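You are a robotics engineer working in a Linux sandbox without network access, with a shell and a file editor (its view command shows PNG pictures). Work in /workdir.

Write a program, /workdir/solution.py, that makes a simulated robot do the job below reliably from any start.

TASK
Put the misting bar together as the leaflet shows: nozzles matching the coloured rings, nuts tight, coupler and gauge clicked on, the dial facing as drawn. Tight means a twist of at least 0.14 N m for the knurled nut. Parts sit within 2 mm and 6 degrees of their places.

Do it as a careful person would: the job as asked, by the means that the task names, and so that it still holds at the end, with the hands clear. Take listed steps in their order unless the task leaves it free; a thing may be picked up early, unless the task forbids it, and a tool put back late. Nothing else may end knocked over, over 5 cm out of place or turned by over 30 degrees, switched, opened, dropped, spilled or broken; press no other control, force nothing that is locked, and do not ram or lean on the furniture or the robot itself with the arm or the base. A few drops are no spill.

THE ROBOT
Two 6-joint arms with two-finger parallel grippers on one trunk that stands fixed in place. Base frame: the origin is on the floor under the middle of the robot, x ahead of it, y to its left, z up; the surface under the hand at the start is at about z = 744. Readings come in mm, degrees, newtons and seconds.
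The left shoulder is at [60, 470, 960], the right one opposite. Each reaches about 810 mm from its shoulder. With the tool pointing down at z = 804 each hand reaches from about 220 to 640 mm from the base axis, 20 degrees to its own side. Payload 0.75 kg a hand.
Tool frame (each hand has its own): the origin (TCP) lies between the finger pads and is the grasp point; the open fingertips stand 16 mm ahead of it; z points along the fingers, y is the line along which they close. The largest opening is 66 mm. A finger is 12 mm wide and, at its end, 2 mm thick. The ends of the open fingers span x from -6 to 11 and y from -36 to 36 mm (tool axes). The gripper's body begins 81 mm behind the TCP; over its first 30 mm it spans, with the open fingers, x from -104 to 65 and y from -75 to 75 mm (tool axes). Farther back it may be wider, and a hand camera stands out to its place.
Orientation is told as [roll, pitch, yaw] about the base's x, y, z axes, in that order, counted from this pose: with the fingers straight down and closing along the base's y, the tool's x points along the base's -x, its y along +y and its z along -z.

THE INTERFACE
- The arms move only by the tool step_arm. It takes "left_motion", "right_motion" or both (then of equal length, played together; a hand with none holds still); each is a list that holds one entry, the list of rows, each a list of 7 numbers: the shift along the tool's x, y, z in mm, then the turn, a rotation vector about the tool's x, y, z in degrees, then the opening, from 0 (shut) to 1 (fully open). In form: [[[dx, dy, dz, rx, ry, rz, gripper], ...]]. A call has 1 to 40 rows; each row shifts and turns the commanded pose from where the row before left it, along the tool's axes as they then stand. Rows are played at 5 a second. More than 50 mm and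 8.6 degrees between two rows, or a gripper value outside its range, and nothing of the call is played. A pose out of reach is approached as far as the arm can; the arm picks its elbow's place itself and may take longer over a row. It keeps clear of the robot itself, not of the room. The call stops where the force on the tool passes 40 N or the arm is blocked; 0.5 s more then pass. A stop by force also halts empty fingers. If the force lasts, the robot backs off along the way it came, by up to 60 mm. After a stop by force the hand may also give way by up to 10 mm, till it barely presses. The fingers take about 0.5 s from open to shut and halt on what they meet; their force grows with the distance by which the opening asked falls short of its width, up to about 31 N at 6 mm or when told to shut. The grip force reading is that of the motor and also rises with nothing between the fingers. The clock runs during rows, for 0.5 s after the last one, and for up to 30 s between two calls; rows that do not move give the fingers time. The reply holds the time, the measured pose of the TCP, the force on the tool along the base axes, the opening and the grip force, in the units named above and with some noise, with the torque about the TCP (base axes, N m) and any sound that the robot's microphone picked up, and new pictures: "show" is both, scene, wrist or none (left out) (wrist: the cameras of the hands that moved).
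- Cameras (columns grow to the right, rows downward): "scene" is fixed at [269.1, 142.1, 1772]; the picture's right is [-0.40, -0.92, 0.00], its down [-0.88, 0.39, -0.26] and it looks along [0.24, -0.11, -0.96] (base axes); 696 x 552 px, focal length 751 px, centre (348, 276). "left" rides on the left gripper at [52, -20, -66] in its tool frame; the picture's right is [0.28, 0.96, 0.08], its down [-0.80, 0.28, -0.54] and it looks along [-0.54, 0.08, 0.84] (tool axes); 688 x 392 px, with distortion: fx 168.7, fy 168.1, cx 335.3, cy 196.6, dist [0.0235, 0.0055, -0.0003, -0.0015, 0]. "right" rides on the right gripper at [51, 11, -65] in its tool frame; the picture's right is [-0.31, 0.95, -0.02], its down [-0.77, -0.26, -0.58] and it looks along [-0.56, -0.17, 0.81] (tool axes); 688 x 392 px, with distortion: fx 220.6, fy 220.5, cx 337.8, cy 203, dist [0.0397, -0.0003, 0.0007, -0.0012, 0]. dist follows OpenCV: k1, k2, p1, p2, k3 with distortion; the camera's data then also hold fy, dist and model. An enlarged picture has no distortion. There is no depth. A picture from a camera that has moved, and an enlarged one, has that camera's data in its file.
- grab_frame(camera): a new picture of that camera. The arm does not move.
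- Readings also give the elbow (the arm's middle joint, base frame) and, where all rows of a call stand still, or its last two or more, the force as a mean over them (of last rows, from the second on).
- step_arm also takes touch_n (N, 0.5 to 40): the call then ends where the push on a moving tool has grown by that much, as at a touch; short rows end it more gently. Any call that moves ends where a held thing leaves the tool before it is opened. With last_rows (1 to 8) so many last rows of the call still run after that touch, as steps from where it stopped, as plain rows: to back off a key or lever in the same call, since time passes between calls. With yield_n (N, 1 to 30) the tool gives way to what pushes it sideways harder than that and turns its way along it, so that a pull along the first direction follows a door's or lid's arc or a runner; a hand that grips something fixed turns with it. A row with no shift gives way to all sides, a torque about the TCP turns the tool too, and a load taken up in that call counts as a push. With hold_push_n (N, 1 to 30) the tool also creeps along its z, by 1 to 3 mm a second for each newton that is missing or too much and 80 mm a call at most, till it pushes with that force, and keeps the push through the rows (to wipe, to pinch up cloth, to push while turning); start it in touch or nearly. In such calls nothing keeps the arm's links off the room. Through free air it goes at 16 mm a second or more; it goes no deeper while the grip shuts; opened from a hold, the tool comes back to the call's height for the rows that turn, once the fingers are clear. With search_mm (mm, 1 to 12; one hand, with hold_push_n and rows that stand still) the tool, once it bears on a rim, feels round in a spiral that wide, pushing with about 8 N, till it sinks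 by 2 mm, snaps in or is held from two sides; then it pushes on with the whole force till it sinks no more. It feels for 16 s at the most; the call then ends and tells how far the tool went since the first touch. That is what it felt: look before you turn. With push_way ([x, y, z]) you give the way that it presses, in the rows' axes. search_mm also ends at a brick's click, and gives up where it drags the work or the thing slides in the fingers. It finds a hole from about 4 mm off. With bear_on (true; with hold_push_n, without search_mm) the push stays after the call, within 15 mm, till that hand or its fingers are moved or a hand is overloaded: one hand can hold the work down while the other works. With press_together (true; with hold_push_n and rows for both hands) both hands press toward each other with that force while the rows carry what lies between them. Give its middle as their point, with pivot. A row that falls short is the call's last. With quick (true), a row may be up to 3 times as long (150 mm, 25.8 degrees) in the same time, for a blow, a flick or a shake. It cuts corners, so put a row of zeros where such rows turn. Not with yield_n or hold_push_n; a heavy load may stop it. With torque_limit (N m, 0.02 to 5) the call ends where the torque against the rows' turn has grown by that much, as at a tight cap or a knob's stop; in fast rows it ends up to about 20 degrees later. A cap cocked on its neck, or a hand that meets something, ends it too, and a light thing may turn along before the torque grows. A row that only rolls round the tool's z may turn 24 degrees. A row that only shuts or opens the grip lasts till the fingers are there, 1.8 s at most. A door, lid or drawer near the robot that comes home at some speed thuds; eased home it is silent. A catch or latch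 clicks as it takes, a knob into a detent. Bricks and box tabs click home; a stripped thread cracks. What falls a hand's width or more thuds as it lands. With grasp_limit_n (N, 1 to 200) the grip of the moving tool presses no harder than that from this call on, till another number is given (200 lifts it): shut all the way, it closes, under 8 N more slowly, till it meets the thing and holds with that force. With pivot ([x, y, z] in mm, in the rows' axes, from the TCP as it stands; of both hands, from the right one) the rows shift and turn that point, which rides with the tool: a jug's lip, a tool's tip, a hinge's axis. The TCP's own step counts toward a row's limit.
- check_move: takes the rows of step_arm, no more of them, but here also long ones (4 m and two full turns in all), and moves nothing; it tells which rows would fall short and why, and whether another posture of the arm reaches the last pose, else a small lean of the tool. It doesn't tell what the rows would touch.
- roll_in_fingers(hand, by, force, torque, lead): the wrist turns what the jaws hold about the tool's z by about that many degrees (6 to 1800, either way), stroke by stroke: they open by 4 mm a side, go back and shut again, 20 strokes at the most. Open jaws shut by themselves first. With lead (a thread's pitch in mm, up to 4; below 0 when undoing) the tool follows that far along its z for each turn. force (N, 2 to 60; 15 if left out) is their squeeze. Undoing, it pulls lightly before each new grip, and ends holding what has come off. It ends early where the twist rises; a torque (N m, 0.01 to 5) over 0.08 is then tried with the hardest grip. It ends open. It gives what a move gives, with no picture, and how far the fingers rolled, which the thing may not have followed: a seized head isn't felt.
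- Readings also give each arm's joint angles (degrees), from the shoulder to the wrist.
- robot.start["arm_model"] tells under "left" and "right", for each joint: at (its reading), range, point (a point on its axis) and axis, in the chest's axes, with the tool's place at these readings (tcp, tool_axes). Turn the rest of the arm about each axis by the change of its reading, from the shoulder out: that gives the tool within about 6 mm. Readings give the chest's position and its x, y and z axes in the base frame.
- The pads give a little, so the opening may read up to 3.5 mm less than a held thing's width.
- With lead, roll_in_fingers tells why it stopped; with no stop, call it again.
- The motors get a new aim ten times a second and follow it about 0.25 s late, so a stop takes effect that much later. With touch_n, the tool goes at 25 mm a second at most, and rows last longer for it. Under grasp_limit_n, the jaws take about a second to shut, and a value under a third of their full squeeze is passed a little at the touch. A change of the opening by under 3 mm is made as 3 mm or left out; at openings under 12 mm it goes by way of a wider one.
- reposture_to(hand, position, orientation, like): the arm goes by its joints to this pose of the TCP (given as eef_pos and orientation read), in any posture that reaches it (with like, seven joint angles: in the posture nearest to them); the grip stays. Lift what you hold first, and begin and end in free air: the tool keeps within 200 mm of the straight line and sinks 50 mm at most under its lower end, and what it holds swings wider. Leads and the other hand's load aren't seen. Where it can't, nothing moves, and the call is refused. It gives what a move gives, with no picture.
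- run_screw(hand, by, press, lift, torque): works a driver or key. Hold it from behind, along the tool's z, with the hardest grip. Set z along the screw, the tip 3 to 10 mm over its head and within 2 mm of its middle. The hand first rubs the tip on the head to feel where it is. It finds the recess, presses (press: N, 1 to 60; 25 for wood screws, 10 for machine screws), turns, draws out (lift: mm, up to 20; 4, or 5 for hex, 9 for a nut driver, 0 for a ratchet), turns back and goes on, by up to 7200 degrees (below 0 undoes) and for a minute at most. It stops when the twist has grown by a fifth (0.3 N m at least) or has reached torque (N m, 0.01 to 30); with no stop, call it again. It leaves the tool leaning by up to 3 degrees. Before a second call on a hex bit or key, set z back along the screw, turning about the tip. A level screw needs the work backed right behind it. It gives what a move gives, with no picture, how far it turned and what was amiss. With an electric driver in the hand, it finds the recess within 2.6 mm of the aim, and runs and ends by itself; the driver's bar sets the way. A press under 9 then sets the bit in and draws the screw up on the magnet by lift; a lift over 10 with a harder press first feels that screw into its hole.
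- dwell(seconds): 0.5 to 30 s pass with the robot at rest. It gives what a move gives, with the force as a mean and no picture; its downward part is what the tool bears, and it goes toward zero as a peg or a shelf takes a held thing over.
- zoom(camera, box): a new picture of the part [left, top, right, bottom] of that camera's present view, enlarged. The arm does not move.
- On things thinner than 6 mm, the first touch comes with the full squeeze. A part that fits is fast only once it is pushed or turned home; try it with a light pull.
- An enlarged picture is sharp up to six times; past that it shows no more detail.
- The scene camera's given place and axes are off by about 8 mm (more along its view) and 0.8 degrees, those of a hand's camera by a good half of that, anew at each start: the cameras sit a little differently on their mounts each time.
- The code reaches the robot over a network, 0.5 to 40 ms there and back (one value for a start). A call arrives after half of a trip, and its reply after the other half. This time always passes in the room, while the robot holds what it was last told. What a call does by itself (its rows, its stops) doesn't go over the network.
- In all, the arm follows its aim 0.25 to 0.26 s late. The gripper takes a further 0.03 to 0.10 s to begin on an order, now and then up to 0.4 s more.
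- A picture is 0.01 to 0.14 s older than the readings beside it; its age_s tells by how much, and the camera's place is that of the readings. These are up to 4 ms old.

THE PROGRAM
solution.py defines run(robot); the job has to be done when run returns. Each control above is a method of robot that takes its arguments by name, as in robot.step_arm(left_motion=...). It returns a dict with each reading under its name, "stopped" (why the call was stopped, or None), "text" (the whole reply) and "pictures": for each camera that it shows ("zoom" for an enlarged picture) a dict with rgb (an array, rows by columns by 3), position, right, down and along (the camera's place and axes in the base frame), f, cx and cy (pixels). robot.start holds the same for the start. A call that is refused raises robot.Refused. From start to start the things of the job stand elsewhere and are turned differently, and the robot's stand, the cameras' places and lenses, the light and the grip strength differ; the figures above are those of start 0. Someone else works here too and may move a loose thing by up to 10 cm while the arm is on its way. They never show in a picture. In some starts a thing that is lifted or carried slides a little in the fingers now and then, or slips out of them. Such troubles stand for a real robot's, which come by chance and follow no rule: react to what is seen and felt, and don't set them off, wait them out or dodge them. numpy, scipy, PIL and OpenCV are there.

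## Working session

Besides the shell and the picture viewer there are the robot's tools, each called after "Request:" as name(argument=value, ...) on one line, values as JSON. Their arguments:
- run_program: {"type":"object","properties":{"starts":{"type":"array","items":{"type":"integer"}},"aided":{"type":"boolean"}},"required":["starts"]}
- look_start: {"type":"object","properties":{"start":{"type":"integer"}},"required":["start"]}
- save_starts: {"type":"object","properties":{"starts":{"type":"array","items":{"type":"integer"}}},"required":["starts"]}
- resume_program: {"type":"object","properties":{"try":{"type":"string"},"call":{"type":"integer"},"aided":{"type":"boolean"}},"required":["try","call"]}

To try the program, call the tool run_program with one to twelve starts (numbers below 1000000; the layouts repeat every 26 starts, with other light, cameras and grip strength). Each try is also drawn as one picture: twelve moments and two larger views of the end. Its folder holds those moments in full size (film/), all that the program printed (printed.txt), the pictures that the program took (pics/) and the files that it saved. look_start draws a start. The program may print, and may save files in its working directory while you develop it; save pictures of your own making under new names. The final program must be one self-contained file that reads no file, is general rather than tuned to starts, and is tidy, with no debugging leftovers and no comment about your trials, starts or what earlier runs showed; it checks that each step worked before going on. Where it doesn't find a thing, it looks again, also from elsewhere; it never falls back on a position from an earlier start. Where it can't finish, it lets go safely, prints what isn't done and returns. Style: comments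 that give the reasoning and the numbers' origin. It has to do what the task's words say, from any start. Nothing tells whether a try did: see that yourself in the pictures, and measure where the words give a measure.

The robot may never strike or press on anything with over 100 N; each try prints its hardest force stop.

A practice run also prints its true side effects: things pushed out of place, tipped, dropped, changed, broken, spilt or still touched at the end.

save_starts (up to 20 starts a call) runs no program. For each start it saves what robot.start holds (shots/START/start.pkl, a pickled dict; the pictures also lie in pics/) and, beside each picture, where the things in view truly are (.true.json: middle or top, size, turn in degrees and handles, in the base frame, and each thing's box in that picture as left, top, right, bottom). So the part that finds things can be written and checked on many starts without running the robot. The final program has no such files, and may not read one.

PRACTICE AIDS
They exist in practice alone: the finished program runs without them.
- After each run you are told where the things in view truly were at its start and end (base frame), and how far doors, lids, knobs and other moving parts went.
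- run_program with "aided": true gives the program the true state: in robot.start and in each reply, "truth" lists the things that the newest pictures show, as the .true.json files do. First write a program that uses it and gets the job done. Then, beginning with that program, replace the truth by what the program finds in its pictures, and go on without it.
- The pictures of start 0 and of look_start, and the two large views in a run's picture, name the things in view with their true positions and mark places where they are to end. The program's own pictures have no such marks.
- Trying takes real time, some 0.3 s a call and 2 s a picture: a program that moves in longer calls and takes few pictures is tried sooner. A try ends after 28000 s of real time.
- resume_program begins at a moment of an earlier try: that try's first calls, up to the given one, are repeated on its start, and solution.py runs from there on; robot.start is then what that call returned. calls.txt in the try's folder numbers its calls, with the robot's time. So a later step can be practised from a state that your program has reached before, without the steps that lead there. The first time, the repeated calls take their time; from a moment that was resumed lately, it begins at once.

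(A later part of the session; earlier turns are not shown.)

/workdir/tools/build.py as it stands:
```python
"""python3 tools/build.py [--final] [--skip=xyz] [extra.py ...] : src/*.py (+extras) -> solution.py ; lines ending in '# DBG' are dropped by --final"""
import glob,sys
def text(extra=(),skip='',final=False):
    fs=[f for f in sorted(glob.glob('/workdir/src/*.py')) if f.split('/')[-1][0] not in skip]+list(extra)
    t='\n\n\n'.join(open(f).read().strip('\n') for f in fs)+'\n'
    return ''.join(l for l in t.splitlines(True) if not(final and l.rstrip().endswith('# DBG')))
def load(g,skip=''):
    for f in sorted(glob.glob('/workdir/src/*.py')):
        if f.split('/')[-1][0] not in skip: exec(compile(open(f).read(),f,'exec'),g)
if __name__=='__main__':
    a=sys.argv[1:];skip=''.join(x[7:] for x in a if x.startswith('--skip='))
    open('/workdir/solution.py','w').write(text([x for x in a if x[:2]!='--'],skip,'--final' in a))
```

Request:
run_program(starts=[2090,2091,2092,2093,2094,2095,2096,2097,2098,2099,2100,2101])

```text
start 2090: the program ran to its end; ended at 1875 s after 866 calls; force stops 0; side effects: none; picture: runs/098_start2090/film.png
truly, at the start (base frame, mm): misting bar middle [502.0, 208.0, 765.0], turned -97.0 degrees; strainer middle [573.0, 98.0, 752.0], turned 158.0 degrees; red nozzle middle [411.0, -71.0, 743.0], turned 128.0 degrees; strainer middle [619.0, 327.0, 752.0], turned 74.0 degrees; yellow nozzle middle [450.0, -170.0, 743.0], turned 69.0 degrees; strainer middle [331.0, 328.0, 752.0], turned 169.0 degrees; green nozzle middle [394.0, 93.0, 743.0], turned 121.0 degrees; strainer middle [499.0, 518.0, 752.0], turned 32.0 degrees; green nozzle middle [382.0, 60.0, 743.0], turned 146.0 degrees; strainer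 middle [305.0, 258.0, 752.0], turned 143.0 degrees; yellow nozzle middle [337.0, 124.0, 743.0], turned -100.0 degrees; knurled nut middle [380.0, -177.0, 744.0], turned 16.0 degrees; knurled nut middle [596.0, 62.0, 744.0], turned -87.0 degrees; knurled nut middle [278.0, 18.0, 744.0], turned 29.0 degrees; knurled nut middle [596.0, 268.0, 744.0], turned -73.0 degrees; knurled nut middle [582.0, 407.0, 744.0], turned -84.0 degrees
truly, at the end (base frame, mm): misting bar middle [476.0, 217.0, 765.0], turned -95.0 degrees; red nozzle middle [487.0, 336.0, 816.0], turned 107.0 degrees; yellow nozzle middle [466.0, 98.0, 816.0], turned 119.0 degrees; green nozzle middle [476.0, 217.0, 816.0], turned -1.0 degrees; green nozzle middle [471.0, 158.0, 816.0], turned 42.0 degrees; yellow nozzle middle [481.0, 277.0, 816.0], turned 160.0 degrees; knurled nut middle [466.0, 98.0, 802.0], turned 85.0 degrees; knurled nut middle [471.0, 158.0, 802.0], turned -140.0 degrees; knurled nut middle [487.0, 337.0, 802.0], turned -66.0 degrees; knurled nut middle [476.0, 217.0, 802.0], turned -171.0 degrees; knurled nut middle [482.0, 277.0, 802.0], turned -176.0 degrees; hose coupler middle [493.0, 405.0, 803.0], turned 151.0 degrees; pressure gauge middle [460.0, 30.0, 814.0], turned -96.0 degrees; strainer holder middle [418.0, 410.0, 743.0], turned -95.0 degrees; clementine middle [381.0, -713.0, 763.0], turned -102.0 degrees; clementine middle [448.0, -717.0, 763.0], turned -140.0 degrees
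The misting bar is assembled.

start 2091: the program ran to its end; ended at 2041 s after 1008 calls; force stops 0; side effects: none; picture: runs/098_start2091/film.png
truly, at the start (base frame, mm): misting bar middle [514.0, -76.0, 763.0], turned -102.0 degrees; strainer middle [354.0, -57.0, 749.0], turned 24.0 degrees; red nozzle middle [567.0, -302.0, 740.0], turned -141.0 degrees; strainer middle [412.0, 229.0, 749.0], turned 36.0 degrees; yellow nozzle middle [297.0, 68.0, 740.0], turned -52.0 degrees; strainer middle [589.0, 180.0, 749.0], turned 89.0 degrees; green nozzle middle [563.0, -474.0, 740.0], turned 28.0 degrees; strainer middle [651.0, 171.0, 749.0], turned 57.0 degrees; green nozzle middle [330.0, -311.0, 740.0], turned 101.0 degrees; strainer middle [323.0, 105.0, 749.0], turned -120.0 degrees; yellow nozzle middle [641.0, -345.0, 740.0], turned 180.0 degrees; knurled nut middle [393.0, -184.0, 742.0], turned 138.0 degrees; knurled nut middle [474.0, 173.0, 742.0], turned 124.0 degrees; knurled nut middle [406.0, -250.0, 742.0], turned -125.0 degrees; knurled nut middle [411.0, -548.0, 742.0], turned 171.0 degrees; knurled nut middle [451.0, -387.0, 742.0], turned 104.0 degrees
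truly, at the end (base frame, mm): misting bar middle [508.0, -81.0, 763.0], turned -111.0 degrees; red nozzle middle [550.0, 31.0, 813.0], turned 152.0 degrees; yellow nozzle middle [464.0, -192.0, 813.0], turned 155.0 degrees; green nozzle middle [486.0, -136.0, 813.0], turned -79.0 degrees; green nozzle middle [507.0, -81.0, 813.0], turned -26.0 degrees; yellow nozzle middle [529.0, -25.0, 813.0], turned -152.0 degrees; knurled nut middle [486.0, -137.0, 800.0], turned 30.0 degrees; knurled nut middle [551.0, 31.0, 800.0], turned 72.0 degrees; knurled nut middle [508.0, -81.0, 800.0], turned 117.0 degrees; knurled nut middle [529.0, -25.0, 800.0], turned 175.0 degrees; knurled nut middle [464.0, -193.0, 800.0], turned 12.0 degrees; hose coupler middle [576.0, 94.0, 800.0], turned 89.0 degrees; pressure gauge middle [440.0, -256.0, 811.0], turned -111.0 degrees
The misting bar is assembled.

start 2092: the program ran to its end; ended at 2183 s after 1101 calls; force stops 0; side effects: none; picture: runs/098_start2092/film.png
truly, at the start (base frame, mm): misting bar middle [544.0, 101.0, 781.0], turned -83.0 degrees; strainer middle [467.0, 43.0, 767.0], turned 28.0 degrees; red nozzle middle [401.0, 21.0, 758.0], turned 4.0 degrees; strainer middle [537.0, 340.0, 767.0], turned -93.0 degrees; yellow nozzle middle [367.0, 170.0, 758.0], turned -85.0 degrees; strainer middle [532.0, 442.0, 767.0], turned 111.0 degrees; green nozzle middle [592.0, -217.0, 758.0], turned 140.0 degrees; strainer middle [451.0, -15.0, 767.0], turned 159.0 degrees; green nozzle middle [531.0, -200.0, 758.0], turned -164.0 degrees; strainer middle [369.0, 124.0, 767.0], turned 149.0 degrees; yellow nozzle middle [483.0, -302.0, 758.0], turned 89.0 degrees; knurled nut middle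 [335.0, -343.0, 760.0], turned -72.0 degrees; knurled nut middle [356.0, -11.0, 760.0], turned -121.0 degrees; knurled nut middle [681.0, -203.0, 760.0], turned 72.0 degrees; knurled nut middle [703.0, -144.0, 760.0], turned 94.0 degrees; knurled nut middle [306.0, -193.0, 760.0], turned -9.0 degrees
truly, at the end (base frame, mm): misting bar middle [551.0, 103.0, 781.0], turned -85.0 degrees; red nozzle middle [539.0, 222.0, 831.0], turned 16.0 degrees; yellow nozzle middle [545.0, 162.0, 831.0], turned -123.0 degrees; green nozzle middle [551.0, 103.0, 831.0], turned 130.0 degrees; green nozzle middle [556.0, 44.0, 831.0], turned -118.0 degrees; yellow nozzle middle [562.0, -16.0, 831.0], turned 62.0 degrees; knurled nut middle [540.0, 223.0, 818.0], turned -20.0 degrees; knurled nut middle [545.0, 163.0, 818.0], turned -87.0 degrees; knurled nut middle [562.0, -16.0, 818.0], turned 109.0 degrees; knurled nut middle [557.0, 43.0, 818.0], turned 84.0 degrees; knurled nut middle [551.0, 103.0, 818.0], turned -11.0 degrees; hose coupler middle [533.0, 290.0, 818.0], turned 85.0 degrees; pressure gauge middle [569.0, -84.0, 829.0], turned -85.0 degrees; strainer holder middle [432.0, 219.0, 759.0], turned -89.0 degrees
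The misting bar is assembled.

start 2093: the program ran to its end; ended at 2206 s after 1092 calls; force stops 0; side effects: none; picture: runs/098_start2093/film.png
truly, at the start (base frame, mm): misting bar middle [526.0, -26.0, 770.0], turned -100.0 degrees; strainer middle [626.0, 264.0, 757.0], turned -86.0 degrees; red nozzle middle [286.0, -380.0, 748.0], turned 55.0 degrees; strainer middle [315.0, -62.0, 757.0], turned 23.0 degrees; yellow nozzle middle [295.0, 76.0, 748.0], turned -55.0 degrees; strainer middle [298.0, -6.0, 757.0], turned 44.0 degrees; green nozzle middle [408.0, 324.0, 748.0], turned 76.0 degrees; strainer middle [360.0, -34.0, 757.0], turned -32.0 degrees; green nozzle middle [382.0, -90.0, 748.0], turned 103.0 degrees; strainer middle [383.0, -159.0, 757.0], turned 21.0 degrees; yellow nozzle middle [324.0, 127.0, 748.0], turned -124.0 degrees; knurled nut middle [371.0, 13.0, 749.0], turned 67.0 degrees; knurled nut middle [443.0, 273.0, 749.0], turned -96.0 degrees; knurled nut middle [528.0, -404.0, 749.0], turned 95.0 degrees; knurled nut middle [471.0, -434.0, 749.0], turned 121.0 degrees; knurled nut middle [510.0, -294.0, 749.0], turned 47.0 degrees
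truly, at the end (base frame, mm): misting bar middle [521.0, -38.0, 770.0], turned -111.0 degrees; red nozzle middle [562.0, 74.0, 821.0], turned 176.0 degrees; yellow nozzle middle [479.0, -150.0, 821.0], turned 177.0 degrees; green nozzle middle [520.0, -38.0, 821.0], turned -36.0 degrees; green nozzle middle [500.0, -94.0, 821.0], turned 108.0 degrees; yellow nozzle middle [541.0, 18.0, 821.0], turned -175.0 degrees; knurled nut middle [563.0, 74.0, 807.0], turned 123.0 degrees; knurled nut middle [542.0, 18.0, 807.0], turned 153.0 degrees; knurled nut middle [521.0, -38.0, 807.0], turned 112.0 degrees; knurled nut middle [479.0, -150.0, 807.0], turned 10.0 degrees; knurled nut middle [500.0, -94.0, 807.0], turned 101.0 degrees; hose coupler middle [587.0, 138.0, 807.0], turned 81.0 degrees; pressure gauge middle [455.0, -214.0, 819.0], turned -111.0 degrees
The misting bar is assembled.

start 2094: the program ran to its end; ended at 1929 s after 907 calls; force stops 0; side effects: none; picture: runs/098_start2094/film.png
truly, at the start (base frame, mm): misting bar middle [479.0, -33.0, 776.0], turned -72.0 degrees; strainer middle [317.0, -149.0, 763.0], turned 35.0 degrees; red nozzle middle [315.0, -45.0, 754.0], turned -10.0 degrees; strainer middle [524.0, 342.0, 763.0], turned 19.0 degrees; yellow nozzle middle [589.0, 131.0, 754.0], turned 120.0 degrees; strainer middle [269.0, 132.0, 763.0], turned 71.0 degrees; green nozzle middle [321.0, -3.0, 754.0], turned 85.0 degrees; strainer middle [246.0, 312.0, 763.0], turned -134.0 degrees; green nozzle middle [362.0, -20.0, 754.0], turned -135.0 degrees; strainer middle [242.0, 216.0, 763.0], turned 39.0 degrees; yellow nozzle middle [431.0, -303.0, 754.0], turned 73.0 degrees; knurled nut middle [312.0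, -264.0, 755.0], turned -10.0 degrees; knurled nut middle [375.0, -235.0, 755.0], turned 142.0 degrees; knurled nut middle [483.0, -363.0, 755.0], turned -126.0 degrees; knurled nut middle [378.0, -120.0, 755.0], turned -124.0 degrees; knurled nut middle [610.0, -114.0, 755.0], turned 112.0 degrees
truly, at the end (base frame, mm): misting bar middle [470.0, -44.0, 776.0], turned -75.0 degrees; red nozzle middle [439.0, 72.0, 827.0], turned -46.0 degrees; yellow nozzle middle [454.0, 14.0, 827.0], turned 58.0 degrees; green nozzle middle [485.0, -101.0, 827.0], turned 65.0 degrees; green nozzle middle [469.0, -44.0, 827.0], turned -96.0 degrees; yellow nozzle middle [500.0, -159.0, 827.0], turned -117.0 degrees; knurled nut middle [470.0, -44.0, 813.0], turned -61.0 degrees; knurled nut middle [485.0, -102.0, 813.0], turned -148.0 degrees; knurled nut middle [501.0, -160.0, 813.0], turned 133.0 degrees; knurled nut middle [455.0, 14.0, 813.0], turned -68.0 degrees; knurled nut middle [440.0, 72.0, 813.0], turned 130.0 degrees; hose coupler middle [422.0, 138.0, 813.0], turned 59.0 degrees; pressure gauge middle [518.0, -226.0, 825.0], turned -75.0 degrees
The misting bar is assembled.

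start 2095: the program ran to its end; ended at 2059 s after 1000 calls; force stops 1, the hardest at 44 N; side effects: none; picture: runs/098_start2095/film.png
truly, at the start (base frame, mm): misting bar middle [585.0, 147.0, 774.0], turned 94.0 degrees; strainer middle [557.0, 388.0, 761.0], turned -86.0 degrees; red nozzle middle [365.0, 428.0, 752.0], turned -33.0 degrees; strainer middle [362.0, 338.0, 761.0], turned 74.0 degrees; yellow nozzle middle [408.0, -232.0, 752.0], turned 31.0 degrees; strainer middle [422.0, 111.0, 761.0], turned 78.0 degrees; green nozzle middle [327.0, 185.0, 752.0], turned -125.0 degrees; strainer middle [490.0, 280.0, 761.0], turned -98.0 degrees; green nozzle middle [478.0, 88.0, 752.0], turned 23.0 degrees; strainer middle [418.0, 31.0, 761.0], turned 156.0 degrees; yellow nozzle middle [437.0, -89.0, 752.0], turned 48.0 degrees; knurled nut middle [361.0, 22.0, 753.0], turned 55.0 degrees; knurled nut middle [581.0, -156.0, 753.0], turned 178.0 degrees; knurled nut middle [453.0, -152.0, 753.0], turned -176.0 degrees; knurled nut middle [381.0, 124.0, 753.0], turned 24.0 degrees; knurled nut middle [294.0, 48.0, 753.0], turned 138.0 degrees
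truly, at the end (base frame, mm): misting bar middle [535.0, 201.0, 774.0], turned 94.0 degrees; red nozzle middle [543.0, 82.0, 825.0], turned -150.0 degrees; yellow nozzle middle [527.0, 320.0, 825.0], turned 124.0 degrees; green nozzle middle [535.0, 201.0, 825.0], turned -156.0 degrees; green nozzle middle [531.0, 260.0, 825.0], turned -2.0 degrees; yellow nozzle middle [539.0, 141.0, 825.0], turned 43.0 degrees; knurled nut middle [531.0, 261.0, 811.0], turned 123.0 degrees; knurled nut middle [544.0, 81.0, 811.0], turned 165.0 degrees; knurled nut middle [540.0, 141.0, 811.0], turned -130.0 degrees; knurled nut middle [535.0, 201.0, 811.0], turned -28.0 degrees; knurled nut middle [527.0, 321.0, 811.0], turned -112.0 degrees; hose coupler middle [549.0, 13.0, 812.0], turned -168.0 degrees; pressure gauge middle [522.0, 389.0, 823.0], turned 93.0 degrees; strainer holder middle [439.0, 272.0, 752.0], turned -92.0 degrees
The misting bar is assembled.

start 2096: the program ran to its end; ended at 2256 s after 1086 calls; force stops 0; side effects: none; picture: runs/098_start2096/film.png
truly, at the start (base frame, mm): misting bar middle [521.0, 53.0, 780.0], turned -89.0 degrees; strainer middle [602.0, 152.0, 767.0], turned -100.0 degrees; red nozzle middle [437.0, -167.0, 758.0], turned 133.0 degrees; strainer middle [485.0, 329.0, 767.0], turned 2.0 degrees; yellow nozzle middle [481.0, -288.0, 758.0], turned -59.0 degrees; strainer middle [402.0, -24.0, 767.0], turned 64.0 degrees; green nozzle middle [366.0, -6.0, 758.0], turned 5.0 degrees; strainer middle [338.0, -118.0, 767.0], turned -75.0 degrees; green nozzle middle [608.0, -158.0, 758.0], turned -139.0 degrees; strainer middle [661.0, -37.0, 767.0], turned 6.0 degrees; yellow nozzle middle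 [311.0, 4.0, 758.0], turned 129.0 degrees; knurled nut middle [371.0, -250.0, 759.0], turned 98.0 degrees; knurled nut middle [306.0, -328.0, 759.0], turned -93.0 degrees; knurled nut middle [431.0, 194.0, 759.0], turned 75.0 degrees; knurled nut middle [595.0, -350.0, 759.0], turned 98.0 degrees; knurled nut middle [374.0, -80.0, 759.0], turned -95.0 degrees
truly, at the end (base frame, mm): misting bar middle [501.0, 79.0, 780.0], turned -99.0 degrees; red nozzle middle [519.0, 197.0, 831.0], turned -176.0 degrees; yellow nozzle middle [483.0, -40.0, 831.0], turned -23.0 degrees; green nozzle middle [501.0, 79.0, 831.0], turned -48.0 degrees; green nozzle middle [492.0, 19.0, 831.0], turned -164.0 degrees; yellow nozzle middle [510.0, 138.0, 831.0], turned 89.0 degrees; knurled nut middle [493.0, 20.0, 817.0], turned 63.0 degrees; knurled nut middle [484.0, -40.0, 817.0], turned 169.0 degrees; knurled nut middle [519.0, 198.0, 817.0], turned -24.0 degrees; knurled nut middle [501.0, 79.0, 817.0], turned 93.0 degrees; knurled nut middle [510.0, 138.0, 817.0], turned -125.0 degrees; hose coupler middle [530.0, 265.0, 817.0], turned 36.0 degrees; pressure gauge middle [473.0, -107.0, 829.0], turned -99.0 degrees; strainer holder middle [378.0, 167.0, 758.0], turned -88.0 degrees
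The misting bar is assembled.

start 2097: the program ran to its end; ended at 2015 s after 999 calls; force stops 1, the hardest at 40 N; side effects: none; picture: runs/098_start2097/film.png
truly, at the start (base frame, mm): misting bar middle [518.0, 97.0, 772.0], turned -92.0 degrees; strainer middle [326.0, 223.0, 759.0], turned -50.0 degrees; red nozzle middle [281.0, -226.0, 750.0], turned 20.0 degrees; strainer middle [389.0, 101.0, 759.0], turned 142.0 degrees; yellow nozzle middle [400.0, 11.0, 750.0], turned 8.0 degrees; strainer middle [291.0, 7.0, 759.0], turned -20.0 degrees; green nozzle middle [551.0, -236.0, 750.0], turned 54.0 degrees; strainer middle [262.0, 345.0, 759.0], turned -125.0 degrees; green nozzle middle [310.0, -50.0, 750.0], turned 40.0 degrees; strainer middle [591.0, 132.0, 759.0], turned -11.0 degrees; yellow nozzle middle [285.0, 175.0, 750.0], turned -51.0 degrees; knurled nut middle [575.0, -118.0, 751.0], turned -76.0 degrees; knurled nut middle [432.0, -80.0, 751.0], turned -113.0 degrees; knurled nut middle [598.0, 284.0, 751.0], turned -58.0 degrees; knurled nut middle [456.0, -328.0, 751.0], turned 122.0 degrees; knurled nut middle [463.0, -214.0, 751.0], turned -10.0 degrees
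truly, at the end (base frame, mm): misting bar middle [514.0, 82.0, 772.0], turned -95.0 degrees; red nozzle middle [525.0, 201.0, 823.0], turned -6.0 degrees; yellow nozzle middle [504.0, -37.0, 823.0], turned 48.0 degrees; green nozzle middle [508.0, 22.0, 823.0], turned 14.0 degrees; green nozzle middle [514.0, 81.0, 823.0], turned 102.0 degrees; yellow nozzle middle [519.0, 141.0, 823.0], turned 132.0 degrees; knurled nut middle [514.0, 82.0, 809.0], turned -101.0 degrees; knurled nut middle [520.0, 142.0, 809.0], turned -155.0 degrees; knurled nut middle [525.0, 201.0, 809.0], turned 14.0 degrees; knurled nut middle [504.0, -38.0, 809.0], turned 86.0 degrees; knurled nut middle [509.0, 22.0, 809.0], turned -11.0 degrees; hose coupler middle [531.0, 269.0, 809.0], turned 72.0 degrees; pressure gauge middle [498.0, -105.0, 821.0], turned -95.0 degrees; strainer holder middle [377.0, 233.0, 750.0], turned -88.0 degrees
The misting bar is assembled.

start 2098: the program ran to its end; ended at 2110 s after 999 calls; force stops 0; side effects: none; picture: runs/098_start2098/film.png
truly, at the start (base frame, mm): misting bar middle [526.0, 38.0, 779.0], turned -94.0 degrees; strainer middle [265.0, 154.0, 765.0], turned 170.0 degrees; red nozzle middle [325.0, 53.0, 756.0], turned 124.0 degrees; strainer middle [396.0, 370.0, 765.0], turned -113.0 degrees; yellow nozzle middle [345.0, -70.0, 756.0], turned 159.0 degrees; strainer middle [435.0, 81.0, 765.0], turned -166.0 degrees; green nozzle middle [316.0, -131.0, 756.0], turned 70.0 degrees; strainer middle [420.0, 21.0, 765.0], turned 10.0 degrees; green nozzle middle [568.0, -269.0, 756.0], turned -29.0 degrees; strainer middle [353.0, -33.0, 765.0], turned 165.0 degrees; yellow nozzle middle [488.0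, -258.0, 756.0], turned -159.0 degrees; knurled nut middle [440.0, -99.0, 758.0], turned 29.0 degrees; knurled nut middle [457.0, 292.0, 758.0], turned -2.0 degrees; knurled nut middle [605.0, 34.0, 758.0], turned -124.0 degrees; knurled nut middle [598.0, -101.0, 758.0], turned -168.0 degrees; knurled nut middle [409.0, -328.0, 758.0], turned -72.0 degrees
truly, at the end (base frame, mm): misting bar middle [470.0, 42.0, 779.0], turned -94.0 degrees; red nozzle middle [479.0, 162.0, 829.0], turned 14.0 degrees; yellow nozzle middle [475.0, 102.0, 829.0], turned 179.0 degrees; green nozzle middle [470.0, 42.0, 829.0], turned 65.0 degrees; green nozzle middle [465.0, -17.0, 829.0], turned -24.0 degrees; yellow nozzle middle [461.0, -77.0, 829.0], turned -165.0 degrees; knurled nut middle [474.0, 102.0, 816.0], turned 1.0 degrees; knurled nut middle [479.0, 162.0, 816.0], turned -75.0 degrees; knurled nut middle [470.0, 42.0, 816.0], turned -149.0 degrees; knurled nut middle [466.0, -18.0, 816.0], turned -155.0 degrees; knurled nut middle [461.0, -78.0, 816.0], turned -120.0 degrees; hose coupler middle [484.0, 230.0, 816.0], turned -165.0 degrees; pressure gauge middle [456.0, -145.0, 827.0], turned -94.0 degrees
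The misting bar is assembled.

start 2099: the program ran to its end; ended at 2264 s after 1171 calls; force stops 0; side effects: none; picture: runs/098_start2099/film.png
truly, at the start (base frame, mm): misting bar middle [544.0, 29.0, 774.0], turned -101.0 degrees; strainer middle [287.0, 278.0, 761.0], turned 127.0 degrees; red nozzle middle [313.0, 118.0, 752.0], turned 109.0 degrees; strainer middle [373.0, -76.0, 761.0], turned -31.0 degrees; yellow nozzle middle [298.0, 176.0, 752.0], turned -128.0 degrees; strainer middle [414.0, -88.0, 761.0], turned -159.0 degrees; green nozzle middle [316.0, -136.0, 752.0], turned 45.0 degrees; strainer middle [341.0, 140.0, 761.0], turned 107.0 degrees; green nozzle middle [450.0, -295.0, 752.0], turned 6.0 degrees; strainer middle [520.0, 250.0, 761.0], turned 103.0 degrees; yellow nozzle middle [355.0, -236.0, 752.0], turned -148.0 degrees; knurled nut middle [432.0, 24.0, 753.0], turned -90.0 degrees; knurled nut middle [639.0, -299.0, 753.0], turned -73.0 degrees; knurled nut middle [380.0, -158.0, 753.0], turned 39.0 degrees; knurled nut middle [307.0, -221.0, 753.0], turned 1.0 degrees; knurled nut middle [440.0, -216.0, 753.0], turned 78.0 degrees
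truly, at the end (base frame, mm): misting bar middle [547.0, 25.0, 774.0], turned -107.0 degrees; green nozzle middle [546.0, 24.0, 825.0], turned 56.0 degrees; green nozzle middle [529.0, -32.0, 825.0], turned -37.0 degrees; yellow nozzle middle [512.0, -90.0, 825.0], turned -115.0 degrees; knurled nut middle [581.0, 140.0, 811.0], turned -131.0 degrees; knurled nut middle [529.0, -33.0, 811.0], turned -35.0 degrees; knurled nut middle [564.0, 82.0, 811.0], turned 3.0 degrees; knurled nut middle [512.0, -90.0, 811.0], turned -39.0 degrees; knurled nut middle [547.0, 25.0, 811.0], turned 132.0 degrees; hose coupler middle [601.0, 205.0, 811.0], turned 116.0 degrees; pressure gauge middle [493.0, -156.0, 823.0], turned -107.0 degrees; strainer holder middle [409.0, 209.0, 752.0], turned -76.0 degrees
The misting bar is assembled.

start 2100: the program ran to its end; ended at 2110 s after 1030 calls; force stops 0; side effects: none; picture: runs/098_start2100/film.png
truly, at the start (base frame, mm): misting bar middle [522.0, -7.0, 765.0], turned -82.0 degrees; strainer middle [417.0, -38.0, 751.0], turned 10.0 degrees; red nozzle middle [308.0, -6.0, 742.0], turned 89.0 degrees; strainer middle [245.0, 290.0, 751.0], turned -58.0 degrees; yellow nozzle middle [426.0, 53.0, 742.0], turned 63.0 degrees; strainer middle [662.0, 276.0, 751.0], turned -40.0 degrees; green nozzle middle [308.0, 47.0, 742.0], turned 72.0 degrees; strainer middle [530.0, 298.0, 751.0], turned 45.0 degrees; green nozzle middle [315.0, -65.0, 742.0], turned 16.0 degrees; strainer middle [272.0, 191.0, 751.0], turned -90.0 degrees; yellow nozzle middle [631.0, -49.0, 742.0], turned 11.0 degrees; knurled nut middle [383.0, -210.0, 744.0], turned -14.0 degrees; knurled nut middle [427.0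, -402.0, 744.0], turned 108.0 degrees; knurled nut middle [301.0, -262.0, 744.0], turned 82.0 degrees; knurled nut middle [304.0, 124.0, 744.0], turned 29.0 degrees; knurled nut middle [407.0, -326.0, 744.0], turned -8.0 degrees
truly, at the end (base frame, mm): misting bar middle [500.0, -23.0, 765.0], turned -82.0 degrees; red nozzle middle [482.0, 95.0, 815.0], turned 30.0 degrees; yellow nozzle middle [491.0, 36.0, 815.0], turned 12.0 degrees; green nozzle middle [500.0, -23.0, 815.0], turned 97.0 degrees; green nozzle middle [509.0, -82.0, 815.0], turned 10.0 degrees; yellow nozzle middle [517.0, -142.0, 815.0], turned -73.0 degrees; knurled nut middle [518.0, -142.0, 802.0], turned 75.0 degrees; knurled nut middle [500.0, -23.0, 802.0], turned 118.0 degrees; knurled nut middle [509.0, -82.0, 802.0], turned -21.0 degrees; knurled nut middle [483.0, 96.0, 802.0], turned 1.0 degrees; knurled nut middle [492.0, 36.0, 802.0], turned -19.0 degrees; hose coupler middle [473.0, 163.0, 802.0], turned 69.0 degrees; pressure gauge middle [528.0, -209.0, 813.0], turned -82.0 degrees
The misting bar is assembled.

start 2101: the program ran to its end; ended at 2483 s after 1200 calls; force stops 1, the hardest at 40 N; side effects: none; picture: runs/098_start2101/film.png
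truly, at the start (base frame, mm): misting bar middle [533.0, 31.0, 763.0], turned -90.0 degrees; strainer middle [333.0, 232.0, 749.0], turned -135.0 degrees; red nozzle middle [371.0, -309.0, 740.0], turned -114.0 degrees; strainer middle [329.0, 119.0, 749.0], turned 13.0 degrees; yellow nozzle middle [382.0, -406.0, 740.0], turned 134.0 degrees; strainer middle [477.0, 323.0, 749.0], turned -11.0 degrees; green nozzle middle [341.0, 196.0, 740.0], turned -104.0 degrees; strainer middle [604.0, 80.0, 749.0], turned 85.0 degrees; green nozzle middle [385.0, -53.0, 740.0], turned -171.0 degrees; strainer middle [443.0, 326.0, 749.0], turned 154.0 degrees; yellow nozzle middle [614.0, -168.0, 740.0], turned 137.0 degrees; knurled nut middle [401.0, -361.0, 742.0], turned 54.0 degrees; knurled nut middle [444.0, 15.0, 742.0], turned -92.0 degrees; knurled nut middle [368.0, -269.0, 742.0], turned 13.0 degrees; knurled nut middle [329.0, -237.0, 742.0], turned -14.0 degrees; knurled nut middle [536.0, -233.0, 742.0], turned -32.0 degrees
truly, at the end (base frame, mm): misting bar middle [523.0, 19.0, 763.0], turned -95.0 degrees; red nozzle middle [534.0, 139.0, 813.0], turned -102.0 degrees; yellow nozzle middle [512.0, -100.0, 813.0], turned 57.0 degrees; green nozzle middle [522.0, 19.0, 813.0], turned -164.0 degrees; green nozzle middle [517.0, -40.0, 813.0], turned -142.0 degrees; yellow nozzle middle [528.0, 79.0, 813.0], turned 106.0 degrees; knurled nut middle [529.0, 79.0, 800.0], turned -120.0 degrees; knurled nut middle [534.0, 139.0, 800.0], turned -133.0 degrees; knurled nut middle [512.0, -100.0, 800.0], turned -17.0 degrees; knurled nut middle [518.0, -40.0, 800.0], turned -57.0 degrees; knurled nut middle [523.0, 19.0, 800.0], turned -43.0 degrees;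 hose coupler middle [540.0, 206.0, 800.0], turned 64.0 degrees; pressure gauge middle [506.0, -168.0, 811.0], turned -95.0 degrees; strainer holder middle [407.0, 189.0, 741.0], turned -94.0 degrees
The misting bar is assembled.
```

```bash
cd /workdir && ls && ls runs | tail -20 && python3 tools/summ.py 098 2>&1 | tail -40
```

```text
__pycache__
b.sh
exp
fol.sh
g.sh
keep
l.sh
pics
runs
shots
solution.py
src
start0
tools
v
088_start2089
089_start2089
090_start2089
091_start2089
094_start2089
095_start2089
096_start2089
097_start2081
098_start2090
098_start2091
098_start2092
098_start2093
098_start2094
098_start2095
098_start2096
098_start2097
098_start2098
098_start2099
098_start2100
098_start2101
== 098_start2090 strokes 20 5:0.30 6:0.30 4:0.31 4:0.27 4:0.28
289 wedged? [0.3 -0.1 -0.1] 0.32 0.61 ; 322 wedged? [0.4 -0.2 0.1] 0.46 0.29 ; 349 wedged? [-0.2 -0.1 0.1] 0.21 0.63 ; 375 slid nut 0.86 0.98 [-0.2 -0.1 0.9 0.4 -1.2 -0.3] ; 375 wedged? [0.1 -0.1 -0.1] 0.18 1.17 ; 402 wedged? [-0.7 0.1 -0.1] 0.69 0.47 ; 690 took coupler 40.30 25.60 ; 762 snap@22 ; 768 LEG gauge [594.6 -39.6] right cost 17.7 to [430. -156.6 748.8] lean [45.9 46.3] ; 781 slid gauge 0.28 0.79 [4.7 -9.4 -5.9 -9.4 0.2 -9.6] ; 858 snap@18
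== 098_start2091 strokes 39 2:0.44 2:0.41 2:0.31 6:0.23 2:0.28
61 gone strainer [585.1 170.7 729.] ; 61 gone nut [469.6 164.4 729.] ; 88 gone nut [460.2 160.1 730.9] ; 113 gone strainer [561. 162.6 731.] ; 136 inserted strainer -60 4.45 ; 301 slid nut 0.60 0.91 [-1.1 0.1 0.1 -0.3 -3.2 0.1] ; 301 wedged? [0.2 0.5 0.2] 0.54 3.42 ; 327 wedged? [0.1 0.1 0.2] 0.13 0.42 ; 354 wedged? [0.3 -0.2 -0.4] 0.37 0.34 ; 385 wedged? [0. 0.2 0.2] 0.15 0.05 ; 413 wedged? [-0.6 0.5 -0.9] 0.79 0.07 ; 552 slid bar 0.47 1.00 [-11.1 4.1 0. 0. 0. -5.9] ; 926 seated True [-0.5 -0.7 -1.5 0.3 -0.6 0.] ; 945 snap@18 ; 1000 snap@18
== 098_start2092 strokes 46 6:0.45 4:0.28 3:0.28 2:0.35 2:0.35
291 wedged? [-1.3 -0.3 -0.3] 1.31 0.63 ; 319 wedged? [-0.5 0.7 -0.1] 0.89 0.23 ; 347 wedged? [-0.8 0.5 0.1] 0.98 0.21 ; 377 wedged? [-0. 0.9 -0.] 0.92 0.38 ; 428 wedged? [-0. -0.1 -0.1] 0.12 0.17 ; 1022 snap@22 ; 1093 snap@12
== 098_start2093 strokes 45 5:0.27 2:0.44 2:0.32 3:0.27 6:0.34
284 wedged? [0.2 0.3 0.3] 0.36 0.38 ; 311 wedged? [0. 0. 0.1] 0.06 0.51 ; 344 slid nut 0.46 1.00 [-1.3 -0.1 0.6 0.3 -0.9 -0.2] ; 344 wedged? [0.4 0.3 -0.2] 0.46 0.73 ; 379 slid nut 0.78 0.92 [-0.1 -0.1 0.4 0.3 -1.9 0.3] ; 379 wedged? [-1.1 0.8 -0.6] 1.37 1.41 ; 407 wedged? [0.2 0.2 0.] 0.26 0.25 ; 674 slid bar 0.27 0.98 [-8. 1.8 0. 0. 0. -7.2] ; 1007 snap@22 ; 1083 snap@12
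== 098_start2094 strokes 29 3:0.27 2:0.30 3:0.33 3:0.28 3:0.27
302 wedged? [0. 0.1 0.2] 0.07 0.19 ; 330 wedged? [-0.2 0.1 0.1] 0.21 0.56 ; 357 wedged? [0.1 0.1 0.1] 0.16 0.50 ; 385 wedged? [-0.2 0. 1.3] 0.18 0.44 ; 413 wedged? [0.2 -0.2 0.1] 0.27 0.30 ; 819 snap@22 ; 899 snap@22
== 098_start2095 strokes 31 2:0.33 2:0.33 3:0.28 3:0.29 2:0.33
18 gone nut [451.5 -151.8 743.2] ; 276 unseated strainer -120 ; 309 reseated strainer -120 ; 334 wedged? [0.2 0.1 -0.9] 0.18 0.84 ; 362 wedged? [-0.1 -0.2 -0.3] 0.26 0.23 ; 389 wedged? [-0.4 -0.5 -0.6] 0.66 0.36 ; 416 wedged? [0.2 -0.3 0.4] 0.32 0.18 ; 444 slid nut 0.77 1.00 [-0.2 0.1 0.8 -0.3 -1.3 -0.] ; 444 wedged? [0.3 -1.1 -0.1] 1.15 1.06 ; 448 ROOM a nut can't be turned 18.62 [-35. 60.6] ; 905 snap@22 ; 936 landed 2 [2.9 2.6 -0.1 0.9 -1. 0.1] ; 992 snap@18
== 098_start2096 strokes 44 5:0.33 2:0.27 2:0.27 3:0.29 2:0.61
318 wedged? [0.2 0.2 -0.7] 0.27 0.81 ; 347 wedged? [-0.2 0.1 -0.3] 0.25 0.24 ; 375 wedged? [0.9 0.2 -0.9] 0.88 0.26 ; 379 seated True [-0.1 -0.6 -1.6 -0.2 0.1 0.] ; 402 wedged? [-0.5 0.5 -0.7] 0.70 0.23 ; 429 wedged? [-0.3 0.3 -0.1] 0.46 0.19 ; 831 ROOM a nut can't be turned 15.52 [-20. 34.6] ; 964 slid bar 0.73 0.97 [4.7 3.3 0. 0. 0. -3.7] ; 1026 snap@22 ; 1078 snap@12
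== 098_start2097 strokes 36 3:0.28 6:0.27 2:0.28 6:0.39 6:0.26
289 wedged? [0.1 0. -0.5] 0.14 0.91 ; 319 slid nut 0.68 0.98 [1.2 0. -0.7 -0.4 0.4 -0.2] ; 319 wedged? [0. 1. -0.1] 1.04 0.43 ; 346 wedged? [-0.4 0.4 -0.] 0.55 0.92 ; 373 slid nut 0.78 1.00 [-0.8 -0.1 1.1 0.5 -4.2 0.] ; 373 wedged? [-1.2 0.6 -0.3] 1.37 3.84 ; 398 BLOCKED stopped in row 7 (right hand): the force on the tool passed its limit at 40 N ['advance', 'bring', 'insert', 'sink', 'nudge'] ; 405 slid nut 0.54 0.99 [-1.2 -0.1 0.8 0.2 -4.9 -0.1] ; 418 wedged? [-0.5 0.2 0.1] 0.52 0.35 ; 917 snap@22 ; 991 snap@18
== 098_start2098 strokes 29 3:0.30 3:0.28 2:0.29 2:0.28 4:0.53
20 gone green nozzle [563.6 -272.3 744.5] ; 78 inserted strainer 120 3.60 ; 290 wedged? [0.2 -0.1 -0.3] 0.26 0.21 ; 318 slid nut 0.82 1.00 [-1.2 -0. 0.7 -0.1 -1.1 0.4] ; 318 wedged? [-0.1 0.5 -0.3] 0.49 1.04 ; 347 wedged? [-0.1 -0. 0.2] 0.15 0.27 ; 374 wedged? [-0.2 0.2 -0.1] 0.29 0.23 ; 378 ROOM a nut is out of reach 10.82 [-70. 0.] ; 386 took bar 27.60 27 ; 413 slid nut 0.30 0.83 [-3.1 0.2 2.1 -0.6 -11. 0.2] ; 413 wedged? [2.2 1.2 0.6] 2.50 10.99 ; 468 wedged? [0.2 0.3 -0.7] 0.35 0.15 ; 898 snap@26 ; 990 snap@18
== 098_start2099 strokes 53 3:0.27 2:0.71 5:0.30 2:0.36 2:0.29
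301 wedged? [0. 0. -0.2] 0.04 0.39 ; 329 wedged? [0. 0.1 -0.1] 0.12 0.43 ; 359 wedged? [0.1 0.3 -0.2] 0.33 0.28 ; 385 wedged? [-0.4 0.1 0.] 0.38 0.15 ; 415 slid nut 0.79 0.91 [-1.9 0.2 0.4 -0.3 -6.5 0.1] ; 415 wedged? [2.2 0.1 1.] 2.22 6.75 ; 1035 inserted coupler -188 10.29 ; 1084 snap@22 ; 1162 snap@22
== 098_start2100 strokes 41 5:0.27 2:0.31 2:0.32 5:0.27 3:0.28
8 gone strainer [673. 267.8 740.7] ; 251 ROOM a yellow nozzle is out of reach 6.23 [-17.3 -10.] ; 310 wedged? [-0.1 -0.1 0.1] 0.18 0.28 ; 338 wedged? [-0. 0.1 0.2] 0.13 0.36 ; 365 wedged? [-0.2 0.1 -0.5] 0.19 0.49 ; 391 wedged? [-0.1 0. 0.1] 0.07 0.26 ; 397 gone coupler [372.3 333.9 746.9] ; 417 slid nut 0.34 0.97 [1. 0. -0.8 0.3 0.1 0.4] ; 417 wedged? [-0.2 0.3 -0.1] 0.32 0.32 ; 952 snap@26 ; 988 slid gauge 0.66 0.85 [0.6 -0.2 5.3 0.4 0.6 0.1] ; 1022 snap@18
== 098_start2101 strokes 38 2:0.29 2:0.33 2:0.41 2:0.27 5:0.28
317 wedged? [0.4 -0.1 -0.7] 0.37 0.51 ; 324 unseated strainer 120 ; 345 wedged? [-0.2 0.7 -0.5] 0.73 0.87 ; 407 gone gauge [716.1 -302.1 744.2] ; 407 gone nut [524.6 -234.8 729.8] ; 413 reseated strainer 120 ; 426 inserted nut 120 10.18 ; 458 gone gauge [724.2 -298.2 745.1] ; 458 gone nut [531.8 -232.6 729.8] ; 481 wedged? [-0.5 0.2 -0.5] 0.48 0.11 ; 509 wedged? [0.3 0.2 -0.4] 0.42 0.25 ; 538 wedged? [-0.9 0.6 -1.] 1.07 0.55 ; 571 BLOCKED stopped in row 3 (right hand): the force on the tool passed its limit at 40 N ['advance', 'bring', 'insert', 'sink', 'nudge'] ; 578 slid nut 0.60 0.99 [0.2 0.1 -0.1 -0.4 -3.5 0.] ; 591 wedged? [-0.8 0.5 -0.8] 0.93 0.40 ; 1109 snap@22 ; 1118 gone gauge [715.8 -299.2 744.9] ; 1192 snap@18
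```

```bash
cd /workdir; ls runs/098* | head -30
```

```text
runs/098_start2090:
calls.txt
d0001.jpg
d0006.jpg
d0008.jpg
d0010.jpg
d0012.jpg
d0014.jpg
d0016.jpg
d0019.jpg
d0021.jpg
d0023.jpg
d0025.jpg
d0027.jpg
d0030.jpg
d0038.jpg
d0039.jpg
d0052.jpg
d0053.jpg
d0055.jpg
d0063.jpg
d0064.jpg
d0077.jpg
d0078.jpg
d0080.jpg
d0088.jpg
d0089.jpg
d0103.jpg
d0104.jpg
d0106.jpg
```

```bash
cd /workdir && ls runs/098_start2099/film | tail -5; ls runs/098_start2099 | grep -v '^d[0-9]' | grep -v pkl | head; tail -15 runs/098_start2099/printed.txt | cut -c1-200; python3 tools/build.py --final && python3 tools/lint.py; cp solution.py keep/final_099.py; rm -rf keep/src_099; cp -r src keep/src_099; wc -l solution.py
```

```text
07_953s.png
08_1176s.png
09_1450s.png
10_1987s.png
11_2264s.png
calls.txt
film
film.png
log.txt
pics
printed.txt
solution.py
there.txt
The misting bar is assembled.
undefined z top
undefined colour top
undefined name top
undefined rgb top
2114 lines
2114 solution.py
```

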